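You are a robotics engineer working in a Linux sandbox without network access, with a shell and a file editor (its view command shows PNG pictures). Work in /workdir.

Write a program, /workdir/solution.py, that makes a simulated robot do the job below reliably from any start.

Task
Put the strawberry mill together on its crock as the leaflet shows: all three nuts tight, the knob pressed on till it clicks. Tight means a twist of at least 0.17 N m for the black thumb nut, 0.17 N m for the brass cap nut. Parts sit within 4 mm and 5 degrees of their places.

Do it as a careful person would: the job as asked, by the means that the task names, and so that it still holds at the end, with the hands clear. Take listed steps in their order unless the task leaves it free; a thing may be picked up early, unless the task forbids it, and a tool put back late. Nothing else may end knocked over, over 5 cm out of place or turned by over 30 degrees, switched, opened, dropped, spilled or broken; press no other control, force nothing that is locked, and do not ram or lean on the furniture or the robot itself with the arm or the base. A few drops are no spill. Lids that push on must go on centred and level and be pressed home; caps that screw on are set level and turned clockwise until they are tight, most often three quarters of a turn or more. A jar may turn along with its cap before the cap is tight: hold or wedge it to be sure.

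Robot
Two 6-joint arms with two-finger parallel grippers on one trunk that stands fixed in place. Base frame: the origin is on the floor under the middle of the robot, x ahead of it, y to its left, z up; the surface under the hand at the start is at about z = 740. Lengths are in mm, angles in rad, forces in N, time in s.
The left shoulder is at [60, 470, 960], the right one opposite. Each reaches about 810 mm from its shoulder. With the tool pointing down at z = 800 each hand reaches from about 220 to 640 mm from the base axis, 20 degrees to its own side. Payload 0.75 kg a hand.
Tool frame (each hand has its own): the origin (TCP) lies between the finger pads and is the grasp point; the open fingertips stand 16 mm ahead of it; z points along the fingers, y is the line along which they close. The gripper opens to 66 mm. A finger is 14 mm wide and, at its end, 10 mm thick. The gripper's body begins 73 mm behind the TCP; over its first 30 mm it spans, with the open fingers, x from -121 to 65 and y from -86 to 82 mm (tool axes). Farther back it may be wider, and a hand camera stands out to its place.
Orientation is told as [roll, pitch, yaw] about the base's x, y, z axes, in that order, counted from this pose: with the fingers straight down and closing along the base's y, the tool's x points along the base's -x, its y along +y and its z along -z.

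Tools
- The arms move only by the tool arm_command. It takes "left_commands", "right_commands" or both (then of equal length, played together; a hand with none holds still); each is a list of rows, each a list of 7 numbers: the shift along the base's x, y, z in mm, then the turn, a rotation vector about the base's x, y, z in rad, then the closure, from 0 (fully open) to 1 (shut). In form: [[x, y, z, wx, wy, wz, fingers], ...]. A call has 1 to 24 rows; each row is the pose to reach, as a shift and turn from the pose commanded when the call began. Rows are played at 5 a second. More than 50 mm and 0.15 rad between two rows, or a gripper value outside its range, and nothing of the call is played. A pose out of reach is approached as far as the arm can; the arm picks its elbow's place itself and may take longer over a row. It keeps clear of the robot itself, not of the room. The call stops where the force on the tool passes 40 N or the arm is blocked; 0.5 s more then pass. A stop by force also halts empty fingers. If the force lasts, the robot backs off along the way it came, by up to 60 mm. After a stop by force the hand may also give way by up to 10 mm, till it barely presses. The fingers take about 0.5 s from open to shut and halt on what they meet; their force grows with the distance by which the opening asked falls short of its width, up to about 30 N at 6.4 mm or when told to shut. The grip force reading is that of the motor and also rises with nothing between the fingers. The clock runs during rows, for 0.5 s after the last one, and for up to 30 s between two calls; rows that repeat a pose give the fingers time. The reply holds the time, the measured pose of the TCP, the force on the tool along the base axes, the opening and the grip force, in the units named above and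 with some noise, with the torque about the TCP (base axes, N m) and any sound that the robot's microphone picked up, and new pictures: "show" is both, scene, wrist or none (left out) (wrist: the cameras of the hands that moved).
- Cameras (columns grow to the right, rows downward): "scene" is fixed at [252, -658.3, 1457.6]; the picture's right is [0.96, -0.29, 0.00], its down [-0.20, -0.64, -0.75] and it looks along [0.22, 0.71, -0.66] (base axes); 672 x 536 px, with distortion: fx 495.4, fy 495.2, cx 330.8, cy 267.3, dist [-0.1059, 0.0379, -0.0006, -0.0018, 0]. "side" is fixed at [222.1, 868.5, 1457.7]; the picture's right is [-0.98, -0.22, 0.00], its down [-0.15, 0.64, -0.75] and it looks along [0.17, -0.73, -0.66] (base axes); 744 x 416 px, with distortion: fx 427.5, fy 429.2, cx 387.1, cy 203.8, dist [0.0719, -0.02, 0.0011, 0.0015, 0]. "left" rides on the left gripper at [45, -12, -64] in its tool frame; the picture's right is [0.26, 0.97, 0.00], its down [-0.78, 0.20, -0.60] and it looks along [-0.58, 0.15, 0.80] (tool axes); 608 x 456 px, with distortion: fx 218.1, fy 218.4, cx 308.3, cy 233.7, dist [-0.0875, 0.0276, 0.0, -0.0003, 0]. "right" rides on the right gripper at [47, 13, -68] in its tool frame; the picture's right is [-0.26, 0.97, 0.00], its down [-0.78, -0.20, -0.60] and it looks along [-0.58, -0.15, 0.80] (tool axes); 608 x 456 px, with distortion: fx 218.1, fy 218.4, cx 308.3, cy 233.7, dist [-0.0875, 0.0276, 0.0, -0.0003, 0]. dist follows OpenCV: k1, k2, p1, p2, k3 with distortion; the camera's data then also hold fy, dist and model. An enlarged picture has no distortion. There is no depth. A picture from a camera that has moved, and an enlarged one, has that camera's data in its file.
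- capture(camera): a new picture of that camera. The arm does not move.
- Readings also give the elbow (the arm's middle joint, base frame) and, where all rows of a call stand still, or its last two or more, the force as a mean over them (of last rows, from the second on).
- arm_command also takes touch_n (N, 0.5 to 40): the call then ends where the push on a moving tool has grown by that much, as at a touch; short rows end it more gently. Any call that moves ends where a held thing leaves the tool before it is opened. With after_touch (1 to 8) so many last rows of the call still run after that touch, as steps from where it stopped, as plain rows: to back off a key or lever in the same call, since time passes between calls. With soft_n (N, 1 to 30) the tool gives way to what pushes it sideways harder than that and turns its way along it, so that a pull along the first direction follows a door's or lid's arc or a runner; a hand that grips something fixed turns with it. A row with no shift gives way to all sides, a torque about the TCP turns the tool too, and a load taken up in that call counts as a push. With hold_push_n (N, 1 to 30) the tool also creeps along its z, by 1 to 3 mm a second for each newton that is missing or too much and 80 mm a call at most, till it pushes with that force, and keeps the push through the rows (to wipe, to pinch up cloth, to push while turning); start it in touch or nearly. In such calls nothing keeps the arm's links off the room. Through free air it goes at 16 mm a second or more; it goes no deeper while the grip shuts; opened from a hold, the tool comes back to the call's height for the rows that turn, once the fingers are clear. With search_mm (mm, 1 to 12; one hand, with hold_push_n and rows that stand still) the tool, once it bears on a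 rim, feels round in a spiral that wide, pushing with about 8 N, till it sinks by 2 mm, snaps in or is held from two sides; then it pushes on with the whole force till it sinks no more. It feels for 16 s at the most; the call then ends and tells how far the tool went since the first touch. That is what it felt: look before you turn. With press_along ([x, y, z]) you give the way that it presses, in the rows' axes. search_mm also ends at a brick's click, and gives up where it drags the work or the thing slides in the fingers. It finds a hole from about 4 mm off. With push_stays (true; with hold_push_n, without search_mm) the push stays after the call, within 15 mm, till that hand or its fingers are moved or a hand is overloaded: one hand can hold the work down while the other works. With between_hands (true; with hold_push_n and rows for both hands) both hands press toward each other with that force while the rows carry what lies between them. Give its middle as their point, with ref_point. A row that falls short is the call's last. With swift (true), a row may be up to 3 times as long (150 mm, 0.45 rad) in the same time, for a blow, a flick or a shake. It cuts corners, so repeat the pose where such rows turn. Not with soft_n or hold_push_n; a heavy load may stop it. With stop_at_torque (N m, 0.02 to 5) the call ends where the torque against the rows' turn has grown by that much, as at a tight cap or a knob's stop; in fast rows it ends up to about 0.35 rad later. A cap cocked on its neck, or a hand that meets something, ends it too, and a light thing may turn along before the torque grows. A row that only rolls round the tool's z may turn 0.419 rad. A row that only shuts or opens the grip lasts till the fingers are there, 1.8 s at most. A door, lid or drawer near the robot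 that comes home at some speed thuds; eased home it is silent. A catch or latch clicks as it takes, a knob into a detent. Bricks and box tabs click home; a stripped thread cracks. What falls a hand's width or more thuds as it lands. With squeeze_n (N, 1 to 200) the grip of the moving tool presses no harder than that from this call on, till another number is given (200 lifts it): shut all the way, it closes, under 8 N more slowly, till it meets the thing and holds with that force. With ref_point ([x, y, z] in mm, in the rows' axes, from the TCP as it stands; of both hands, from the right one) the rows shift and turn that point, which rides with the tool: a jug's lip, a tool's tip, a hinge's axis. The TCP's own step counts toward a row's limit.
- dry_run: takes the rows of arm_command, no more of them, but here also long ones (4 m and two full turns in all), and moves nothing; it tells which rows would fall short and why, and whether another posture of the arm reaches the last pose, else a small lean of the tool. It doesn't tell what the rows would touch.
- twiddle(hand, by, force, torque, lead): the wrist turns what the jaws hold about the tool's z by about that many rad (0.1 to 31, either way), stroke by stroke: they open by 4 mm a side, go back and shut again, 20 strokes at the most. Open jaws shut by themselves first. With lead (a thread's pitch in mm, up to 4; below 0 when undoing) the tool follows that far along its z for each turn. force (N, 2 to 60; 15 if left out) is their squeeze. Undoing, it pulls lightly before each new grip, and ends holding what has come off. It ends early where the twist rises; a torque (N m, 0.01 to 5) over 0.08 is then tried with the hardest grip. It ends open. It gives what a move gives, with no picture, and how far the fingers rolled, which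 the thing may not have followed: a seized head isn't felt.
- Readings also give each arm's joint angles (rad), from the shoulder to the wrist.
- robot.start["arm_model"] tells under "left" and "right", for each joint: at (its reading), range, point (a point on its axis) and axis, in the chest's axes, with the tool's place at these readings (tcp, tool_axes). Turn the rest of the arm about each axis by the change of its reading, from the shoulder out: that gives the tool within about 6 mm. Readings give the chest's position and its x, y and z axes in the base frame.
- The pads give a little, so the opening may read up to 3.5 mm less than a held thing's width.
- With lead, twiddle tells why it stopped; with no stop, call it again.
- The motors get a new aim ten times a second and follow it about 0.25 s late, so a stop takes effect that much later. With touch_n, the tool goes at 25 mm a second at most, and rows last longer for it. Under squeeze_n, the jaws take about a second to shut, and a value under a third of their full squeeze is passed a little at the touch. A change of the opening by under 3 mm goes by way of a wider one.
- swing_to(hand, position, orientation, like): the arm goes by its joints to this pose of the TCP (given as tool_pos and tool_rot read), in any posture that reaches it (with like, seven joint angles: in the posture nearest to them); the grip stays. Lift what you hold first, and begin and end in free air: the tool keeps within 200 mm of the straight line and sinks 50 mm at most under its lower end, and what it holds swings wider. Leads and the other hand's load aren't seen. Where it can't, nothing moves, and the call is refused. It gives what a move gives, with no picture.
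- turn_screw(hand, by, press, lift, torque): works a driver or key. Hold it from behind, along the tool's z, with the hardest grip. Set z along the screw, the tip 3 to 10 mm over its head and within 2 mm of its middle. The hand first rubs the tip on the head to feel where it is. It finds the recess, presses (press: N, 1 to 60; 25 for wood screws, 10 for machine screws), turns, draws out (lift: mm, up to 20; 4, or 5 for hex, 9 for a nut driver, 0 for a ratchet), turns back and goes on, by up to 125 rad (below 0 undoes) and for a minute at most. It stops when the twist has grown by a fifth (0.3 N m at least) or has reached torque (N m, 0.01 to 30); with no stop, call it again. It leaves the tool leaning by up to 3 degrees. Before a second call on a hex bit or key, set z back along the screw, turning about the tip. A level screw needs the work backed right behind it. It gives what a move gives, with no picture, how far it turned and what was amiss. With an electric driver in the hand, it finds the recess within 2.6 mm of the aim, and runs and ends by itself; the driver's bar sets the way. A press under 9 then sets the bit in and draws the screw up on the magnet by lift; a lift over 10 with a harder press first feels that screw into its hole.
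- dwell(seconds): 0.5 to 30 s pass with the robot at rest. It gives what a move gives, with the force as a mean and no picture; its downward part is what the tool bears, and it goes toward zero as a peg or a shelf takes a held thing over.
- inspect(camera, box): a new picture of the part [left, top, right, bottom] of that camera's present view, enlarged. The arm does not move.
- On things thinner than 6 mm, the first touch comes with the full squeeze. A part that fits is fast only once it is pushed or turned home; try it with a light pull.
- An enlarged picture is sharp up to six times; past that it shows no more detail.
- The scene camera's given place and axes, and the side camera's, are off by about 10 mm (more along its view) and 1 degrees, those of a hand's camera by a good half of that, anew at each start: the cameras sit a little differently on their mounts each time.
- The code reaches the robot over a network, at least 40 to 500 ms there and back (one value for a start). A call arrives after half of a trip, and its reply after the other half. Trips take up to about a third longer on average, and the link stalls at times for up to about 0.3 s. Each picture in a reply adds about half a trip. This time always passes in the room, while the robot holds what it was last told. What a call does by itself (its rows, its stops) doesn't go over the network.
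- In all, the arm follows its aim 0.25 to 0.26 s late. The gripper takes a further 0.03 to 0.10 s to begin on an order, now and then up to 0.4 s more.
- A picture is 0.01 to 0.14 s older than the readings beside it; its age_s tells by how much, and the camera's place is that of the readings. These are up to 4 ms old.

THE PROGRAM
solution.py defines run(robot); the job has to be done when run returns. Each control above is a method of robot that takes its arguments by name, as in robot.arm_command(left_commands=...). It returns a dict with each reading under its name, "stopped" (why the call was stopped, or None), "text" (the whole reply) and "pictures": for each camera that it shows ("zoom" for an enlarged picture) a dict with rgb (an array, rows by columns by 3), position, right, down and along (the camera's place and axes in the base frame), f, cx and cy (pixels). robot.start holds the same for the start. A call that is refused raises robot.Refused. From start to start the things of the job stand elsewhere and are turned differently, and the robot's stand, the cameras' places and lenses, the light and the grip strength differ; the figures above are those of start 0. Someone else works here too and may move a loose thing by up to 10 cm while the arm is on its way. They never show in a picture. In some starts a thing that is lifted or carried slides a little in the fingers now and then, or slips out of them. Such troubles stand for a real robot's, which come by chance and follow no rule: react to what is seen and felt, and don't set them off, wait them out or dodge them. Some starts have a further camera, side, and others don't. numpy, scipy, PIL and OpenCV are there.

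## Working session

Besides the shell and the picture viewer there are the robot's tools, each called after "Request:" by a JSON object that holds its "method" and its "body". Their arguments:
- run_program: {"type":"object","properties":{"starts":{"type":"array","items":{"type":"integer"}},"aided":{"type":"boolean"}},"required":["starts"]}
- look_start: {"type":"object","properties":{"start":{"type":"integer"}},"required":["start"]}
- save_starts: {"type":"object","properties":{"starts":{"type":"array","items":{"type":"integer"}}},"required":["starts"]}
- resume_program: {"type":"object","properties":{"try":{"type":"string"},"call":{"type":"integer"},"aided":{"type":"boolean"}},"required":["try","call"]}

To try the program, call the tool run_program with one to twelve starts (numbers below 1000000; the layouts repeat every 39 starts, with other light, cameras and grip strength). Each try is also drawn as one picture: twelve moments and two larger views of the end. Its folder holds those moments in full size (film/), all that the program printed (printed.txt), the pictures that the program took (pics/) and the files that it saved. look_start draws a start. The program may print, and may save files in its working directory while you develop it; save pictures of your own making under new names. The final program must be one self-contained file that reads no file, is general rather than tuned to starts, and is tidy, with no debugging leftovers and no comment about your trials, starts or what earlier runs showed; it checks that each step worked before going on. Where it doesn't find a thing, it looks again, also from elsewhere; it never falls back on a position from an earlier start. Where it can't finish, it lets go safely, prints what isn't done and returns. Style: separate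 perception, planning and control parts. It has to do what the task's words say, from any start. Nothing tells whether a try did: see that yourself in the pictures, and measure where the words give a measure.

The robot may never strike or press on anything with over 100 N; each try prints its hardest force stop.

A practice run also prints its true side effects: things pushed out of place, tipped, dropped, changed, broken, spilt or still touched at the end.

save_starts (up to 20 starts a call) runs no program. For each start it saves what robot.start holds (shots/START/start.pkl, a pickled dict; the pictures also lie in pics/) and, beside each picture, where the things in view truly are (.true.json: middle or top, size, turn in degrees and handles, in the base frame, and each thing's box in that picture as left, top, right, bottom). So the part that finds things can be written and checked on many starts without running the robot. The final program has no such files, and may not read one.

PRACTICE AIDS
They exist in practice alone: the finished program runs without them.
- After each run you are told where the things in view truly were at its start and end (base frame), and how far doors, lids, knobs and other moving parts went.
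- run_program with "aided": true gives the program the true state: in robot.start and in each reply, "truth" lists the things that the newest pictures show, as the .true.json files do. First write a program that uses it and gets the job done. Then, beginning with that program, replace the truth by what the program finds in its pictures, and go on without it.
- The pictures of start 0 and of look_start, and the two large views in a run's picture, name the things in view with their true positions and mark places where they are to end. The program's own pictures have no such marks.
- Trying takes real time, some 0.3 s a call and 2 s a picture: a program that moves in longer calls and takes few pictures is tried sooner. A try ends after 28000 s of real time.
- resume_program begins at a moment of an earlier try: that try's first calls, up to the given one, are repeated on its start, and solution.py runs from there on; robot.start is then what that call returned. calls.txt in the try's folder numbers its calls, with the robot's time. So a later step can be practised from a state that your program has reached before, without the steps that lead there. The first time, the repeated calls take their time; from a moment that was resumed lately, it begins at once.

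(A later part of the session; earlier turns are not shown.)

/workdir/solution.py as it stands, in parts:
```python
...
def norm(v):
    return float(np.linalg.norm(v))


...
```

Request:
{"method": "run_program", "body": {"starts": [115,138,139,140,141,142,143,144,156,157,158,159]}}

```text
start 115: the program ran to its end; ended at 1776 s after 1046 calls; force stops 0; side effects: none; picture: runs/061_start115/film.png
truly, at the start (base frame, mm): stoneware crock middle [439.0, 27.0, 795.0], turned -172.0 degrees; mill hopper middle [561.0, 442.0, 775.0], turned 65.0 degrees; sieve disc middle [456.0, 196.0, 750.0], turned 163.0 degrees; mill paddle middle [401.0, 358.0, 777.0], turned -88.0 degrees; red bridge bar middle [505.0, -205.0, 759.0], turned 0.0 degrees; mill crank middle [465.0, -325.0, 757.0], turned 29.0 degrees; black thumb nut middle [493.0, -112.0, 747.0], turned -180.0 degrees; black thumb nut middle [357.0, -423.0, 747.0], turned 34.0 degrees; brass cap nut middle [509.0, -414.0, 748.0], turned -109.0 degrees; red crank knob middle [625.0, 5.0, 757.0], turned 47.0 degrees; yellow crank tray middle [505.0, -255.0, 748.0], turned -90.0 degrees; yellow hopper tray middle [484.0, 417.0, 749.0], turned -88.0 degrees
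truly, at the end (base frame, mm): stoneware crock middle [382.0, 179.0, 795.0], turned -174.0 degrees; mill hopper middle [382.0, 179.0, 831.0], turned 5.0 degrees; sieve disc middle [383.0, 179.0, 813.0], turned -168.0 degrees; mill paddle middle [383.0, 179.0, 840.0], turned -50.0 degrees; red bridge bar middle [382.0, 179.0, 852.0], turned -175.0 degrees; mill crank middle [354.0, 176.0, 869.0], turned -174.0 degrees; black thumb nut middle [468.0, 188.0, 862.0], turned 17.0 degrees; black thumb nut middle [297.0, 171.0, 862.0], turned 139.0 degrees; brass cap nut middle [381.0, 179.0, 874.0], turned 137.0 degrees; red crank knob middle [326.0, 173.0, 881.0], turned 85.0 degrees; yellow hopper tray middle [481.0, 418.0, 749.0], turned -89.0 degrees; yellow crank tray middle [505.0, -255.0, 748.0], turned -90.0 degrees
A setback on the way to the bar: the bar slipped out of the fingers.
The nut is tight: it bore a twist of 0.33 N m.
The second nut is tight: it bore a twist of 0.33 N m.
The cap is tight: it bore a twist of 0.23 N m.
The knob has clicked home.

start 138: the program ran to its end; ended at 1764 s after 1071 calls; force stops 0; side effects: none; picture: runs/061_start138/film.png
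truly, at the start (base frame, mm): stoneware crock middle [374.0, 60.0, 795.0], turned 94.0 degrees; mill hopper middle [530.0, 477.0, 775.0], turned -76.0 degrees; sieve disc middle [555.0, 143.0, 750.0], turned -30.0 degrees; mill paddle middle [430.0, 243.0, 773.0], turned -168.0 degrees; red bridge bar middle [455.0, -155.0, 759.0], turned 0.0 degrees; mill crank middle [432.0, -383.0, 753.0], turned 170.0 degrees; black thumb nut middle [423.0, -271.0, 751.0], turned -152.0 degrees; black thumb nut middle [265.0, -161.0, 747.0], turned 21.0 degrees; brass cap nut middle [590.0, -111.0, 752.0], turned -105.0 degrees; red crank knob middle [359.0, -364.0, 757.0], turned -49.0 degrees; yellow crank tray middle [455.0, -205.0, 748.0], turned -90.0 degrees; yellow hopper tray middle [462.0, 460.0, 749.0], turned -76.0 degrees
truly, at the end (base frame, mm): stoneware crock middle [330.0, 100.0, 795.0], turned 11.0 degrees; mill hopper middle [331.0, 100.0, 831.0], turned -168.0 degrees; sieve disc middle [331.0, 101.0, 813.0], turned -64.0 degrees; mill paddle middle [330.0, 100.0, 840.0], turned 133.0 degrees; red bridge bar middle [330.0, 101.0, 852.0], turned 12.0 degrees; mill crank middle [302.0, 95.0, 869.0], turned -169.0 degrees; black thumb nut middle [415.0, 117.0, 862.0], turned 61.0 degrees; black thumb nut middle [246.0, 82.0, 862.0], turned -159.0 degrees; brass cap nut middle [329.0, 100.0, 874.0], turned 87.0 degrees; red crank knob middle [274.0, 89.0, 881.0], turned 48.0 degrees; yellow hopper tray middle [462.0, 460.0, 749.0], turned -76.0 degrees; yellow crank tray middle [455.0, -205.0, 748.0], turned -90.0 degrees
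A setback on the way to the nut: the nut sits askew in the fingers.
The nut is tight: it bore a twist of 0.36 N m.
The second nut is tight: it bore a twist of 0.32 N m.
The cap is tight: it bore a twist of 0.22 N m.
The knob has clicked home.

start 139: the program ran to its end; ended at 1139 s after 656 calls; force stops 0; side effects: none; picture: runs/061_start139/film.png
truly, at the start (base frame, mm): stoneware crock middle [458.0, 56.0, 795.0], turned -56.0 degrees; mill hopper middle [526.0, 429.0, 775.0], turned -85.0 degrees; sieve disc middle [367.0, 471.0, 754.0], turned 95.0 degrees; mill paddle middle [376.0, 360.0, 777.0], turned -85.0 degrees; red bridge bar middle [441.0, -173.0, 759.0], turned -4.0 degrees; mill crank middle [408.0, -253.0, 763.0], turned 108.0 degrees; black thumb nut middle [506.0, -234.0, 751.0], turned 128.0 degrees; black thumb nut middle [394.0, -403.0, 747.0], turned -118.0 degrees; brass cap nut middle [554.0, -130.0, 752.0], turned -2.0 degrees; red crank knob middle [471.0, -394.0, 757.0], turned 16.0 degrees; yellow crank tray middle [437.0, -223.0, 748.0], turned -94.0 degrees
truly, at the end (base frame, mm): stoneware crock middle [335.0, 183.0, 795.0], turned -56.0 degrees; mill hopper middle [337.0, 181.0, 831.0], turned -56.0 degrees; sieve disc middle [338.0, 182.0, 813.0], turned 59.0 degrees; mill paddle middle [376.0, 360.0, 777.0], turned -85.0 degrees; red bridge bar middle [441.0, -173.0, 759.0], turned -4.0 degrees; mill crank middle [408.0, -253.0, 763.0], turned 108.0 degrees; black thumb nut middle [506.0, -234.0, 751.0], turned 128.0 degrees; black thumb nut middle [394.0, -403.0, 747.0], turned -118.0 degrees; brass cap nut middle [554.0, -130.0, 752.0], turned -2.0 degrees; red crank knob middle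 [471.0, -394.0, 757.0], turned 16.0 degrees; yellow hopper tray middle [456.0, 424.0, 749.0], turned -85.0 degrees; yellow crank tray middle [437.0, -223.0, 748.0], turned -94.0 degrees
A setback on the way to the sieve: the hand cannot get to its place.
A setback on the way to the sieve: the sieve finds no level place to stand on.
A setback on the way to the sieve: the sieve finds no level place to stand on.
A setback on the way to the sieve: the sieve is not where it was.
A setback on the way to the sieve: the sieve is not to be found.
A setback on the way to the sieve: the sieve is not to be found.
A setback on the way to the sieve: the sieve is not to be found.
A setback on the way to the sieve: the sieve is not to be found.
A setback on the way to the sieve: the sieve is not to be found.
A setback on the way to the sieve: the sieve is not to be found.
The mill is not finished. Not in place or not fast: sieve, paddle, bar, nut, second nut, crank, cap, knob.

start 140: the program ran to its end; ended at 1933 s after 949 calls; force stops 0; side effects: none; picture: runs/061_start140/film.png
truly, at the start (base frame, mm): stoneware crock middle [517.0, 172.0, 795.0], turned 28.0 degrees; mill hopper middle [581.0, 495.0, 775.0], turned 5.0 degrees; sieve disc middle [412.0, 511.0, 754.0], turned 84.0 degrees; mill paddle middle [401.0, 400.0, 777.0], turned -96.0 degrees; red bridge bar middle [505.0, -155.0, 759.0], turned 0.0 degrees; mill crank middle [371.0, -371.0, 753.0], turned 35.0 degrees; black thumb nut middle [679.0, -286.0, 747.0], turned -31.0 degrees; black thumb nut middle [440.0, -343.0, 747.0], turned 3.0 degrees; brass cap nut middle [363.0, -264.0, 752.0], turned 121.0 degrees; red crank knob middle [373.0, -179.0, 761.0], turned 168.0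 degrees; yellow hopper tray middle [491.0, 448.0, 749.0], turned -96.0 degrees; yellow crank tray middle [505.0, -205.0, 748.0], turned -90.0 degrees
truly, at the end (base frame, mm): stoneware crock middle [400.0, 205.0, 795.0], turned 5.0 degrees; mill hopper middle [400.0, 206.0, 831.0], turned 5.0 degrees; sieve disc middle [400.0, 207.0, 813.0], turned 32.0 degrees; mill paddle middle [399.0, 206.0, 840.0], turned 128.0 degrees; red bridge bar middle [400.0, 206.0, 852.0], turned 5.0 degrees; mill crank middle [371.0, 204.0, 869.0], turned -174.0 degrees; black thumb nut middle [315.0, 199.0, 862.0], turned 173.0 degrees; black thumb nut middle [486.0, 213.0, 862.0], turned -39.0 degrees; brass cap nut middle [398.0, 206.0, 874.0], turned 158.0 degrees; red crank knob middle [342.0, 201.0, 881.0], turned 48.0 degrees; yellow hopper tray middle [490.0, 448.0, 749.0], turned -96.0 degrees; yellow crank tray middle [505.0, -205.0, 748.0], turned -90.0 degrees
The nut is tight: it bore a twist of 0.28 N m.
The second nut is tight: it bore a twist of 0.32 N m.
The cap is tight: it bore a twist of 0.30 N m.
The knob has clicked home.

start 141: the program ran to its end; ended at 2146 s after 1211 calls; force stops 0; side effects: none; picture: runs/061_start141/film.png
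truly, at the start (base frame, mm): stoneware crock middle [480.0, 36.0, 795.0], turned 11.0 degrees; mill hopper middle [622.0, 348.0, 775.0], turned -74.0 degrees; sieve disc middle [464.0, 335.0, 754.0], turned 102.0 degrees; mill paddle middle [487.0, 225.0, 777.0], turned -78.0 degrees; red bridge bar middle [555.0, -305.0, 759.0], turned 0.0 degrees; mill crank middle [627.0, -58.0, 753.0], turned 85.0 degrees; black thumb nut middle [609.0, -514.0, 747.0], turned 144.0 degrees; black thumb nut middle [585.0, -205.0, 747.0], turned 128.0 degrees; brass cap nut middle [400.0, -158.0, 748.0], turned 29.0 degrees; red crank knob middle [476.0, -141.0, 757.0], turned -50.0 degrees; yellow crank tray middle [555.0, -355.0, 748.0], turned -90.0 degrees; yellow hopper tray middle [559.0, 298.0, 749.0], turned -78.0 degrees
truly, at the end (base frame, mm): stoneware crock middle [424.0, -157.0, 795.0], turned -20.0 degrees; mill hopper middle [423.0, -158.0, 831.0], turned -20.0 degrees; sieve disc middle [422.0, -158.0, 813.0], turned -76.0 degrees; mill paddle middle [422.0, -158.0, 840.0], turned 162.0 degrees; red bridge bar middle [422.0, -158.0, 852.0], turned -19.0 degrees; mill crank middle [395.0, -148.0, 870.0], turned 160.0 degrees; black thumb nut middle [342.0, -129.0, 862.0], turned 11.0 degrees; black thumb nut middle [504.0, -187.0, 862.0], turned 105.0 degrees; brass cap nut middle [421.0, -158.0, 874.0], turned 103.0 degrees; red crank knob middle [368.0, -139.0, 881.0], turned 143.0 degrees; yellow crank tray middle [555.0, -355.0, 748.0], turned -90.0 degrees; yellow hopper tray middle [558.0, 299.0, 749.0], turned -79.0 degrees
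A setback on the way to the hopper: the hopper does not sit right.
A setback on the way to the hopper: the hand cannot get to its place.
The nut is tight: it bore a twist of 0.30 N m.
The second nut is tight: it bore a twist of 0.30 N m.
A setback on the way to the crank: the crank does not sit right.
The cap is tight: it bore a twist of 0.32 N m.
The knob has clicked home.

start 142: the program ran to its end; ended at 1910 s after 987 calls; force stops 0; side effects: none; picture: runs/061_start142/film.png
truly, at the start (base frame, mm): stoneware crock middle [559.0, -10.0, 795.0], turned -8.0 degrees; mill hopper middle [574.0, 315.0, 775.0], turned -88.0 degrees; sieve disc middle [393.0, 380.0, 754.0], turned 110.0 degrees; mill paddle middle [367.0, 90.0, 773.0], turned 171.0 degrees; red bridge bar middle [505.0, -255.0, 759.0], turned 0.0 degrees; mill crank middle [410.0, -437.0, 764.0], turned 72.0 degrees; black thumb nut middle [559.0, -152.0, 747.0], turned 157.0 degrees; black thumb nut middle [322.0, -268.0, 747.0], turned -171.0 degrees; brass cap nut middle [407.0, -97.0, 748.0], turned -140.0 degrees; red crank knob middle [444.0, -155.0, 757.0], turned 63.0 degrees; yellow crank tray middle [505.0, -305.0, 748.0], turned -90.0 degrees; yellow hopper tray middle [504.0, 313.0, 749.0], turned -88.0 degrees
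truly, at the end (base frame, mm): stoneware crock middle [376.0, -102.0, 795.0], turned -20.0 degrees; mill hopper middle [378.0, -102.0, 831.0], turned 160.0 degrees; sieve disc middle [379.0, -102.0, 813.0], turned -50.0 degrees; mill paddle middle [379.0, -102.0, 840.0], turned -83.0 degrees; red bridge bar middle [378.0, -103.0, 852.0], turned -20.0 degrees; mill crank middle [352.0, -92.0, 869.0], turned 160.0 degrees; black thumb nut middle [297.0, -73.0, 862.0], turned -71.0 degrees; black thumb nut middle [458.0, -132.0, 862.0], turned -5.0 degrees; brass cap nut middle [378.0, -102.0, 874.0], turned 85.0 degrees; red crank knob middle [324.0, -82.0, 881.0], turned -157.0 degrees; yellow hopper tray middle [504.0, 313.0, 749.0], turned -88.0 degrees; yellow crank tray middle [505.0, -305.0, 748.0], turned -90.0 degrees
The nut is tight: it bore a twist of 0.30 N m.
The second nut is tight: it bore a twist of 0.38 N m.
The cap is tight: it bore a twist of 0.32 N m.
The knob has clicked home.

start 143: the program ran to its end; ended at 1601 s after 969 calls; force stops 0; side effects: none; picture: runs/061_start143/film.png
truly, at the start (base frame, mm): stoneware crock middle [529.0, 15.0, 795.0], turned 2.0 degrees; mill hopper middle [597.0, 398.0, 775.0], turned -115.0 degrees; sieve disc middle [404.0, 431.0, 754.0], turned 172.0 degrees; mill paddle middle [426.0, 316.0, 777.0], turned -87.0 degrees; red bridge bar middle [505.0, -255.0, 759.0], turned 0.0 degrees; mill crank middle [359.0, -397.0, 765.0], turned -116.0 degrees; black thumb nut middle [390.0, 1.0, 747.0], turned -157.0 degrees; black thumb nut middle [501.0, -391.0, 751.0], turned -2.0 degrees; brass cap nut middle [464.0, -152.0, 748.0], turned -11.0 degrees; red crank knob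 middle [438.0, -464.0, 757.0], turned 126.0 degrees; yellow crank tray middle [505.0, -305.0, 748.0], turned -90.0 degrees; yellow hopper tray middle [508.0, 377.0, 749.0], turned -87.0 degrees
truly, at the end (base frame, mm): stoneware crock middle [380.0, 156.0, 795.0], turned 10.0 degrees; mill hopper middle [380.0, 157.0, 831.0], turned -171.0 degrees; sieve disc middle [380.0, 156.0, 813.0], turned 96.0 degrees; mill paddle middle [380.0, 156.0, 840.0], turned -165.0 degrees; red bridge bar middle [379.0, 156.0, 852.0], turned 10.0 degrees; mill crank middle [353.0, 150.0, 870.0], turned -167.0 degrees; black thumb nut middle [295.0, 143.0, 862.0], turned 6.0 degrees; black thumb nut middle [465.0, 171.0, 862.0], turned 174.0 degrees; brass cap nut middle [379.0, 156.0, 874.0], turned 43.0 degrees; red crank knob middle [324.0, 143.0, 881.0], turned -17.0 degrees; yellow hopper tray middle [508.0, 377.0, 749.0], turned -87.0 degrees; yellow crank tray middle [505.0, -305.0, 748.0], turned -90.0 degrees
The nut is tight: it bore a twist of 0.31 N m.
The second nut is tight: it bore a twist of 0.24 N m.
The cap is tight: it bore a twist of 0.30 N m.
The knob has clicked home.

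start 144: the program ran to its end; ended at 1569 s after 908 calls; force stops 0; side effects: none; picture: runs/061_start144/film.png
truly, at the start (base frame, mm): stoneware crock middle [396.0, -44.0, 795.0], turned 143.0 degrees; mill hopper middle [511.0, 340.0, 775.0], turned -77.0 degrees; sieve disc middle [357.0, 365.0, 754.0], turned 89.0 degrees; mill paddle middle [316.0, 240.0, 778.0], turned -111.0 degrees; red bridge bar middle [455.0, -255.0, 759.0], turned 0.0 degrees; mill crank middle [620.0, -81.0, 753.0], turned 83.0 degrees; black thumb nut middle [465.0, -210.0, 751.0], turned 64.0 degrees; black thumb nut middle [429.0, -371.0, 751.0], turned 56.0 degrees; brass cap nut middle [577.0, -374.0, 752.0], turned -20.0 degrees; red crank knob middle [426.0, -468.0, 757.0], turned 32.0 degrees; yellow crank tray middle [455.0, -305.0, 748.0], turned -90.0 degrees; yellow hopper tray middle [441.0, 309.0, 749.0], turned -91.0 degrees
truly, at the end (base frame, mm): stoneware crock middle [333.0, -105.0, 795.0], turned 163.0 degrees; mill hopper middle [332.0, -106.0, 831.0], turned 163.0 degrees; sieve disc middle [332.0, -107.0, 813.0], turned -66.0 degrees; mill paddle middle [331.0, -107.0, 840.0], turned 52.0 degrees; red bridge bar middle [332.0, -107.0, 852.0], turned -17.0 degrees; mill crank middle [304.0, -102.0, 869.0], turned 169.0 degrees; black thumb nut middle [414.0, -132.0, 862.0], turned 148.0 degrees; black thumb nut middle [250.0, -80.0, 862.0], turned -103.0 degrees; brass cap nut middle [330.0, -107.0, 874.0], turned 50.0 degrees; red crank knob middle [275.0, -96.0, 881.0], turned -114.0 degrees; yellow hopper tray middle [441.0, 309.0, 749.0], turned -91.0 degrees; yellow crank tray middle [455.0, -305.0, 748.0],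 turned -90.0 degrees
The nut is tight: it bore a twist of 0.29 N m.
The second nut is tight: it bore a twist of 0.27 N m.
The cap is tight: it bore a twist of 0.21 N m.
The knob has clicked home.

start 156: the program ran to its end; ended at 1931 s after 1097 calls; force stops 0; side effects: none; picture: runs/061_start156/film.png
truly, at the start (base frame, mm): stoneware crock middle [507.0, 45.0, 795.0], turned 165.0 degrees; mill hopper middle [552.0, 467.0, 775.0], turned -95.0 degrees; sieve disc middle [369.0, 451.0, 754.0], turned 96.0 degrees; mill paddle middle [322.0, 53.0, 773.0], turned -3.0 degrees; red bridge bar middle [434.0, -213.0, 759.0], turned -1.0 degrees; mill crank middle [425.0, -318.0, 757.0], turned -93.0 degrees; black thumb nut middle [344.0, -103.0, 747.0], turned -62.0 degrees; black thumb nut middle [404.0, -167.0, 751.0], turned 153.0 degrees; brass cap nut middle [337.0, -21.0, 748.0], turned 6.0 degrees; red crank knob middle [462.0, -93.0, 757.0], turned -96.0 degrees; yellow crank tray middle [433.0, -263.0, 748.0], turned -91.0 degrees
truly, at the end (base frame, mm): stoneware crock middle [417.0, 191.0, 795.0], turned -165.0 degrees; mill hopper middle [417.0, 191.0, 831.0], turned -166.0 degrees; sieve disc middle [416.0, 191.0, 813.0], turned 21.0 degrees; mill paddle middle [416.0, 190.0, 840.0], turned 139.0 degrees; red bridge bar middle [416.0, 191.0, 852.0], turned -166.0 degrees; mill crank middle [388.0, 182.0, 869.0], turned -164.0 degrees; black thumb nut middle [334.0, 169.0, 862.0], turned 174.0 degrees; black thumb nut middle [500.0, 212.0, 862.0], turned 81.0 degrees; brass cap nut middle [415.0, 190.0, 874.0], turned -174.0 degrees; red crank knob middle [361.0, 174.0, 881.0], turned 138.0 degrees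; yellow hopper tray middle [459.0, 405.0, 749.0], turned -84.0 degrees; yellow crank tray middle [438.0, -263.0, 748.0], turned -91.0 degrees
The nut is tight: it bore a twist of 0.29 N m.
A setback on the way to the second nut: the second nut is not where it was.
The second nut is tight: it bore a twist of 0.30 N m.
The cap is tight: it bore a twist of 0.30 N m.
The knob has clicked home.

start 157: the program ran to its end; ended at 1772 s after 1027 calls; force stops 0; side effects: none; picture: runs/061_start157/film.png
truly, at the start (base frame, mm): stoneware crock middle [573.0, 48.0, 795.0], turned -13.0 degrees; mill hopper middle [579.0, 278.0, 775.0], turned -178.0 degrees; sieve disc middle [407.0, 312.0, 754.0], turned -94.0 degrees; mill paddle middle [375.0, -37.0, 773.0], turned 12.0 degrees; red bridge bar middle [505.0, -255.0, 759.0], turned 0.0 degrees; mill crank middle [545.0, -158.0, 761.0], turned -117.0 degrees; black thumb nut middle [361.0, -203.0, 751.0], turned 86.0 degrees; black thumb nut middle [357.0, -462.0, 747.0], turned -163.0 degrees; brass cap nut middle [626.0, -144.0, 748.0], turned 124.0 degrees; red crank knob middle [447.0, -463.0, 757.0], turned -23.0 degrees; yellow crank tray middle [505.0, -305.0, 748.0], turned -90.0 degrees; yellow hopper tray middle [498.0, 319.0, 749.0], turned -84.0 degrees
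truly, at the end (base frame, mm): stoneware crock middle [384.0, -105.0, 795.0], turned -13.0 degrees; mill hopper middle [384.0, -105.0, 831.0], turned 166.0 degrees; sieve disc middle [385.0, -105.0, 813.0], turned 132.0 degrees; mill paddle middle [384.0, -105.0, 840.0], turned 173.0 degrees; red bridge bar middle [384.0, -105.0, 852.0], turned -14.0 degrees; mill crank middle [356.0, -101.0, 870.0], turned 171.0 degrees; black thumb nut middle [468.0, -125.0, 862.0], turned -33.0 degrees; black thumb nut middle [301.0, -85.0, 862.0], turned -3.0 degrees; brass cap nut middle [383.0, -105.0, 874.0], turned -67.0 degrees; red crank knob middle [328.0, -96.0, 881.0], turned 147.0 degrees; yellow hopper tray middle [498.0, 319.0, 749.0], turned -84.0 degrees; yellow crank tray middle [505.0, -305.0, 748.0], turned -90.0 degrees
The nut is tight: it bore a twist of 0.29 N m.
The second nut is tight: it bore a twist of 0.33 N m.
The cap is tight: it bore a twist of 0.33 N m.
The knob has clicked home.

start 158: the program ran to its end; ended at 1663 s after 1020 calls; force stops 0; side effects: none; picture: runs/061_start158/film.png
truly, at the start (base frame, mm): stoneware crock middle [545.0, 156.0, 795.0], turned 105.0 degrees; mill hopper middle [533.0, 482.0, 775.0], turned -107.0 degrees; sieve disc middle [363.0, 540.0, 754.0], turned 88.0 degrees; mill paddle middle [308.0, 232.0, 773.0], turned 137.0 degrees; red bridge bar middle [440.0, -84.0, 759.0], turned 2.0 degrees; mill crank middle [295.0, -183.0, 765.0], turned 62.0 degrees; black thumb nut middle [339.0, -225.0, 751.0], turned 102.0 degrees; black thumb nut middle [420.0, -305.0, 747.0], turned -33.0 degrees; brass cap nut middle [408.0, 62.0, 748.0], turned -114.0 degrees; red crank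 knob middle [522.0, -36.0, 761.0], turned 94.0 degrees; yellow hopper tray middle [446.0, 482.0, 749.0], turned -92.0 degrees; yellow crank tray middle [442.0, -134.0, 748.0], turned -88.0 degrees
truly, at the end (base frame, mm): stoneware crock middle [389.0, 220.0, 795.0], turned 112.0 degrees; mill hopper middle [389.0, 221.0, 831.0], turned -68.0 degrees; sieve disc middle [390.0, 221.0, 813.0], turned 22.0 degrees; mill paddle middle [389.0, 221.0, 840.0], turned -68.0 degrees; red bridge bar middle [389.0, 221.0, 852.0], turned -68.0 degrees; mill crank middle [379.0, 247.0, 870.0], turned 112.0 degrees; black thumb nut middle [356.0, 300.0, 862.0], turned -81.0 degrees; black thumb nut middle [422.0, 141.0, 862.0], turned -150.0 degrees; brass cap nut middle [389.0, 222.0, 874.0], turned -1.0 degrees; red crank knob middle [368.0, 274.0, 881.0], turned -112.0 degrees; yellow hopper tray middle [446.0, 482.0, 749.0], turned -92.0 degrees
The nut is tight: it bore a twist of 0.37 N m.
The second nut is tight: it bore a twist of 0.29 N m.
The cap is tight: it bore a twist of 0.27 N m.
The knob has clicked home.

start 159: the program ran to its end; ended at 1821 s after 990 calls; force stops 0; side effects: none; picture: runs/061_start159/film.png
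truly, at the start (base frame, mm): stoneware crock middle [402.0, -48.0, 795.0], turned 46.0 degrees; mill hopper middle [502.0, 350.0, 775.0], turned -91.0 degrees; sieve disc middle [348.0, 408.0, 754.0], turned 89.0 degrees; mill paddle middle [444.0, 152.0, 773.0], turned 88.0 degrees; red bridge bar middle [455.0, -255.0, 759.0], turned 0.0 degrees; mill crank middle [473.0, -213.0, 764.0], turned 1.0 degrees; black thumb nut middle [498.0, -462.0, 747.0], turned 139.0 degrees; black thumb nut middle [324.0, -240.0, 751.0], turned 155.0 degrees; brass cap nut middle [639.0, -236.0, 748.0], turned 140.0 degrees; red crank knob middle [642.0, -453.0, 757.0], turned -43.0 degrees; yellow crank tray middle [455.0, -305.0, 748.0], turned -90.0 degrees
truly, at the end (base frame, mm): stoneware crock middle [338.0, -94.0, 795.0], turned -11.0 degrees; mill hopper middle [337.0, -94.0, 831.0], turned 168.0 degrees; sieve disc middle [338.0, -94.0, 813.0], turned -80.0 degrees; mill paddle middle [337.0, -93.0, 840.0], turned -79.0 degrees; red bridge bar middle [337.0, -93.0, 852.0], turned -11.0 degrees; mill crank middle [310.0, -86.0, 869.0], turned 164.0 degrees; black thumb nut middle [421.0, -112.0, 862.0], turned -83.0 degrees; black thumb nut middle [253.0, -77.0, 862.0], turned -125.0 degrees; brass cap nut middle [336.0, -93.0, 874.0], turned 167.0 degrees; red crank knob middle [282.0, -78.0, 881.0], turned 178.0 degrees; yellow hopper tray middle [432.0, 352.0, 749.0], turned -91.0 degrees; yellow crank tray middle [455.0, -305.0, 748.0], turned -90.0 degrees
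The nut is tight: it bore a twist of 0.44 N m.
The second nut is tight: it bore a twist of 0.28 N m.
A setback on the way to the cap: the cap is not where it was.
The cap is tight: it bore a twist of 0.39 N m.
The knob has clicked home.
```

```bash
cd /workdir && cmp solution.py runs/061_start159/solution.py && echo "delivered = tried" && python3 - <<'E'
import numpy as np, cv2
D={115:[(382,179,-174),(382,179,5),(383,179),(383,179,-50),(382,179,-175),(354,176,-174),(381,179),(326,173)],
138:[(330,100,11),(331,100,-168),(331,101),(330,100,133),(330,101,12),(302,95,-169),(329,100),(274,89)],
140:[(400,205,5),(400,206,5),(400,207),(399,206,128),(400,206,5),(371,204,-174),(398,206),(342,201)],
141:[(424,-157,-20),(423,-158,-20),(422,-158),(422,-158,162),(422,-158,-19),(395,-148,160),(421,-158),(368,-139)],
142:[(376,-102,-20),(378,-102,160),(379,-102),(379,-102,-83),(378,-103,-20),(352,-92,160),(378,-102),(324,-82)],
143:[(380,156,10),(380,157,-171),(380,156),(380,156,-165),(379,156,10),(353,150,-167),(379,156),(324,143)],
144:[(333,-105,163),(332,-106,163),(332,-107),(331,-107,52),(332,-107,-17),(304,-102,169),(330,-107),(275,-96)],
156:[(417,191,-165),(417,191,-166),(416,191),(416,190,139),(416,191,-166),(388,182,-164),(415,190),(361,174)],
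157:[(384,-105,-13),(384,-105,166),(385,-105),(384,-105,173),(384,-105,-14),(356,-101,171),(383,-105),(328,-96)],
158:[(389,220,112),(389,221,-68),(390,221),(389,221,-68),(389,221,-68),(379,247,112),(389,222),(368,274)],
159:[(338,-94,-11),(337,-94,168),(338,-94),(337,-93,-79),(337,-93,-11),(310,-86,164),(336,-93),(282,-78)]}
w=lambda a,p:(a+p/2)%p-p/2
for s,(c,h,sv,p,b,cr,cap,k) in D.items():
    C=np.array(c[:2],float); u=np.array([np.cos(np.radians(cr[2])),np.sin(np.radians(cr[2]))])
    n=lambda v:round(float(np.linalg.norm(np.array(v[:2])-C)),1)
    print(s,[n(v) for v in (h,sv,p,b,np.array(cr[:2])-26.7*u,cap,np.array(k)-56*u)],w(h[2]-c[2],180),w(b[2]-h[2],180),w(cr[2]-p[2],60))
T=[]
for s in (115,138,139,140,141,142,143,144,156,157,158,159):
    f=cv2.resize(cv2.imread(f'runs/061_start{s}/film.png')[400:600,990:1250],(390,300)); cv2.putText(f,str(s),(5,290),0,.8,(255,255,255),2); T.append(f)
cv2.imwrite('view/end061.png',np.vstack([np.hstack(T[k:k+4]) for k in (0,4,8)]))
E
```

```text
delivered = tried
115 [0.0, 1.0, 1.0, 0.0, 1.5, 1.0, 0.3] -1.0 0.0 -4.0
138 [1.0, 1.4, 0.0, 1.0, 1.8, 1.0, 1.1] 1.0 0.0 -2.0
140 [1.0, 2.0, 1.4, 1.0, 3.0, 2.2, 3.0] 0.0 0.0 -2.0
141 [1.4, 2.2, 2.2, 2.2, 3.9, 3.2, 3.6] 0.0 1.0 -2.0
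142 [2.0, 3.0, 3.0, 2.2, 1.4, 2.0, 1.1] 0.0 0.0 3.0
143 [1.0, 0.0, 0.0, 1.0, 1.0, 1.0, 1.5] -1.0 1.0 -2.0
144 [1.4, 2.2, 2.8, 2.2, 3.5, 3.6, 3.5] 0.0 0.0 -3.0
156 [0.0, 1.0, 1.4, 1.0, 3.7, 2.2, 2.7] -1.0 0.0 -3.0
157 [0.0, 1.0, 0.0, 0.0, 1.6, 1.0, 0.7] -1.0 0.0 -2.0
158 [1.0, 1.4, 1.0, 1.0, 2.2, 2.0, 2.1] 0.0 0.0 0.0
159 [1.0, 0.0, 1.4, 1.4, 2.4, 2.2, 2.2] -1.0 1.0 3.0
```

View /workdir/view/end061.png

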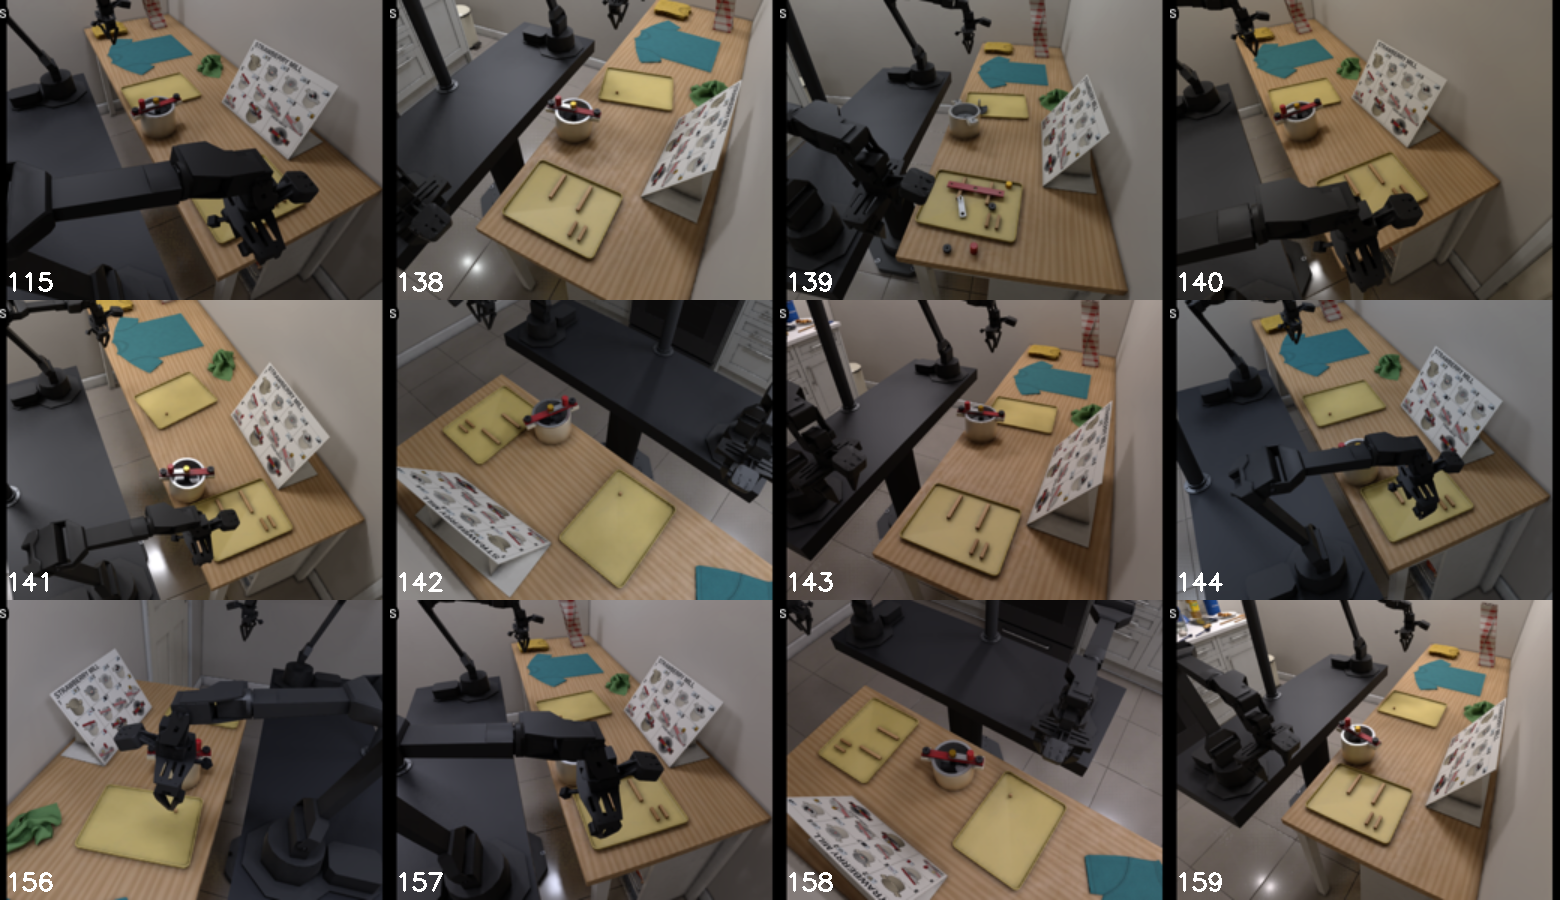

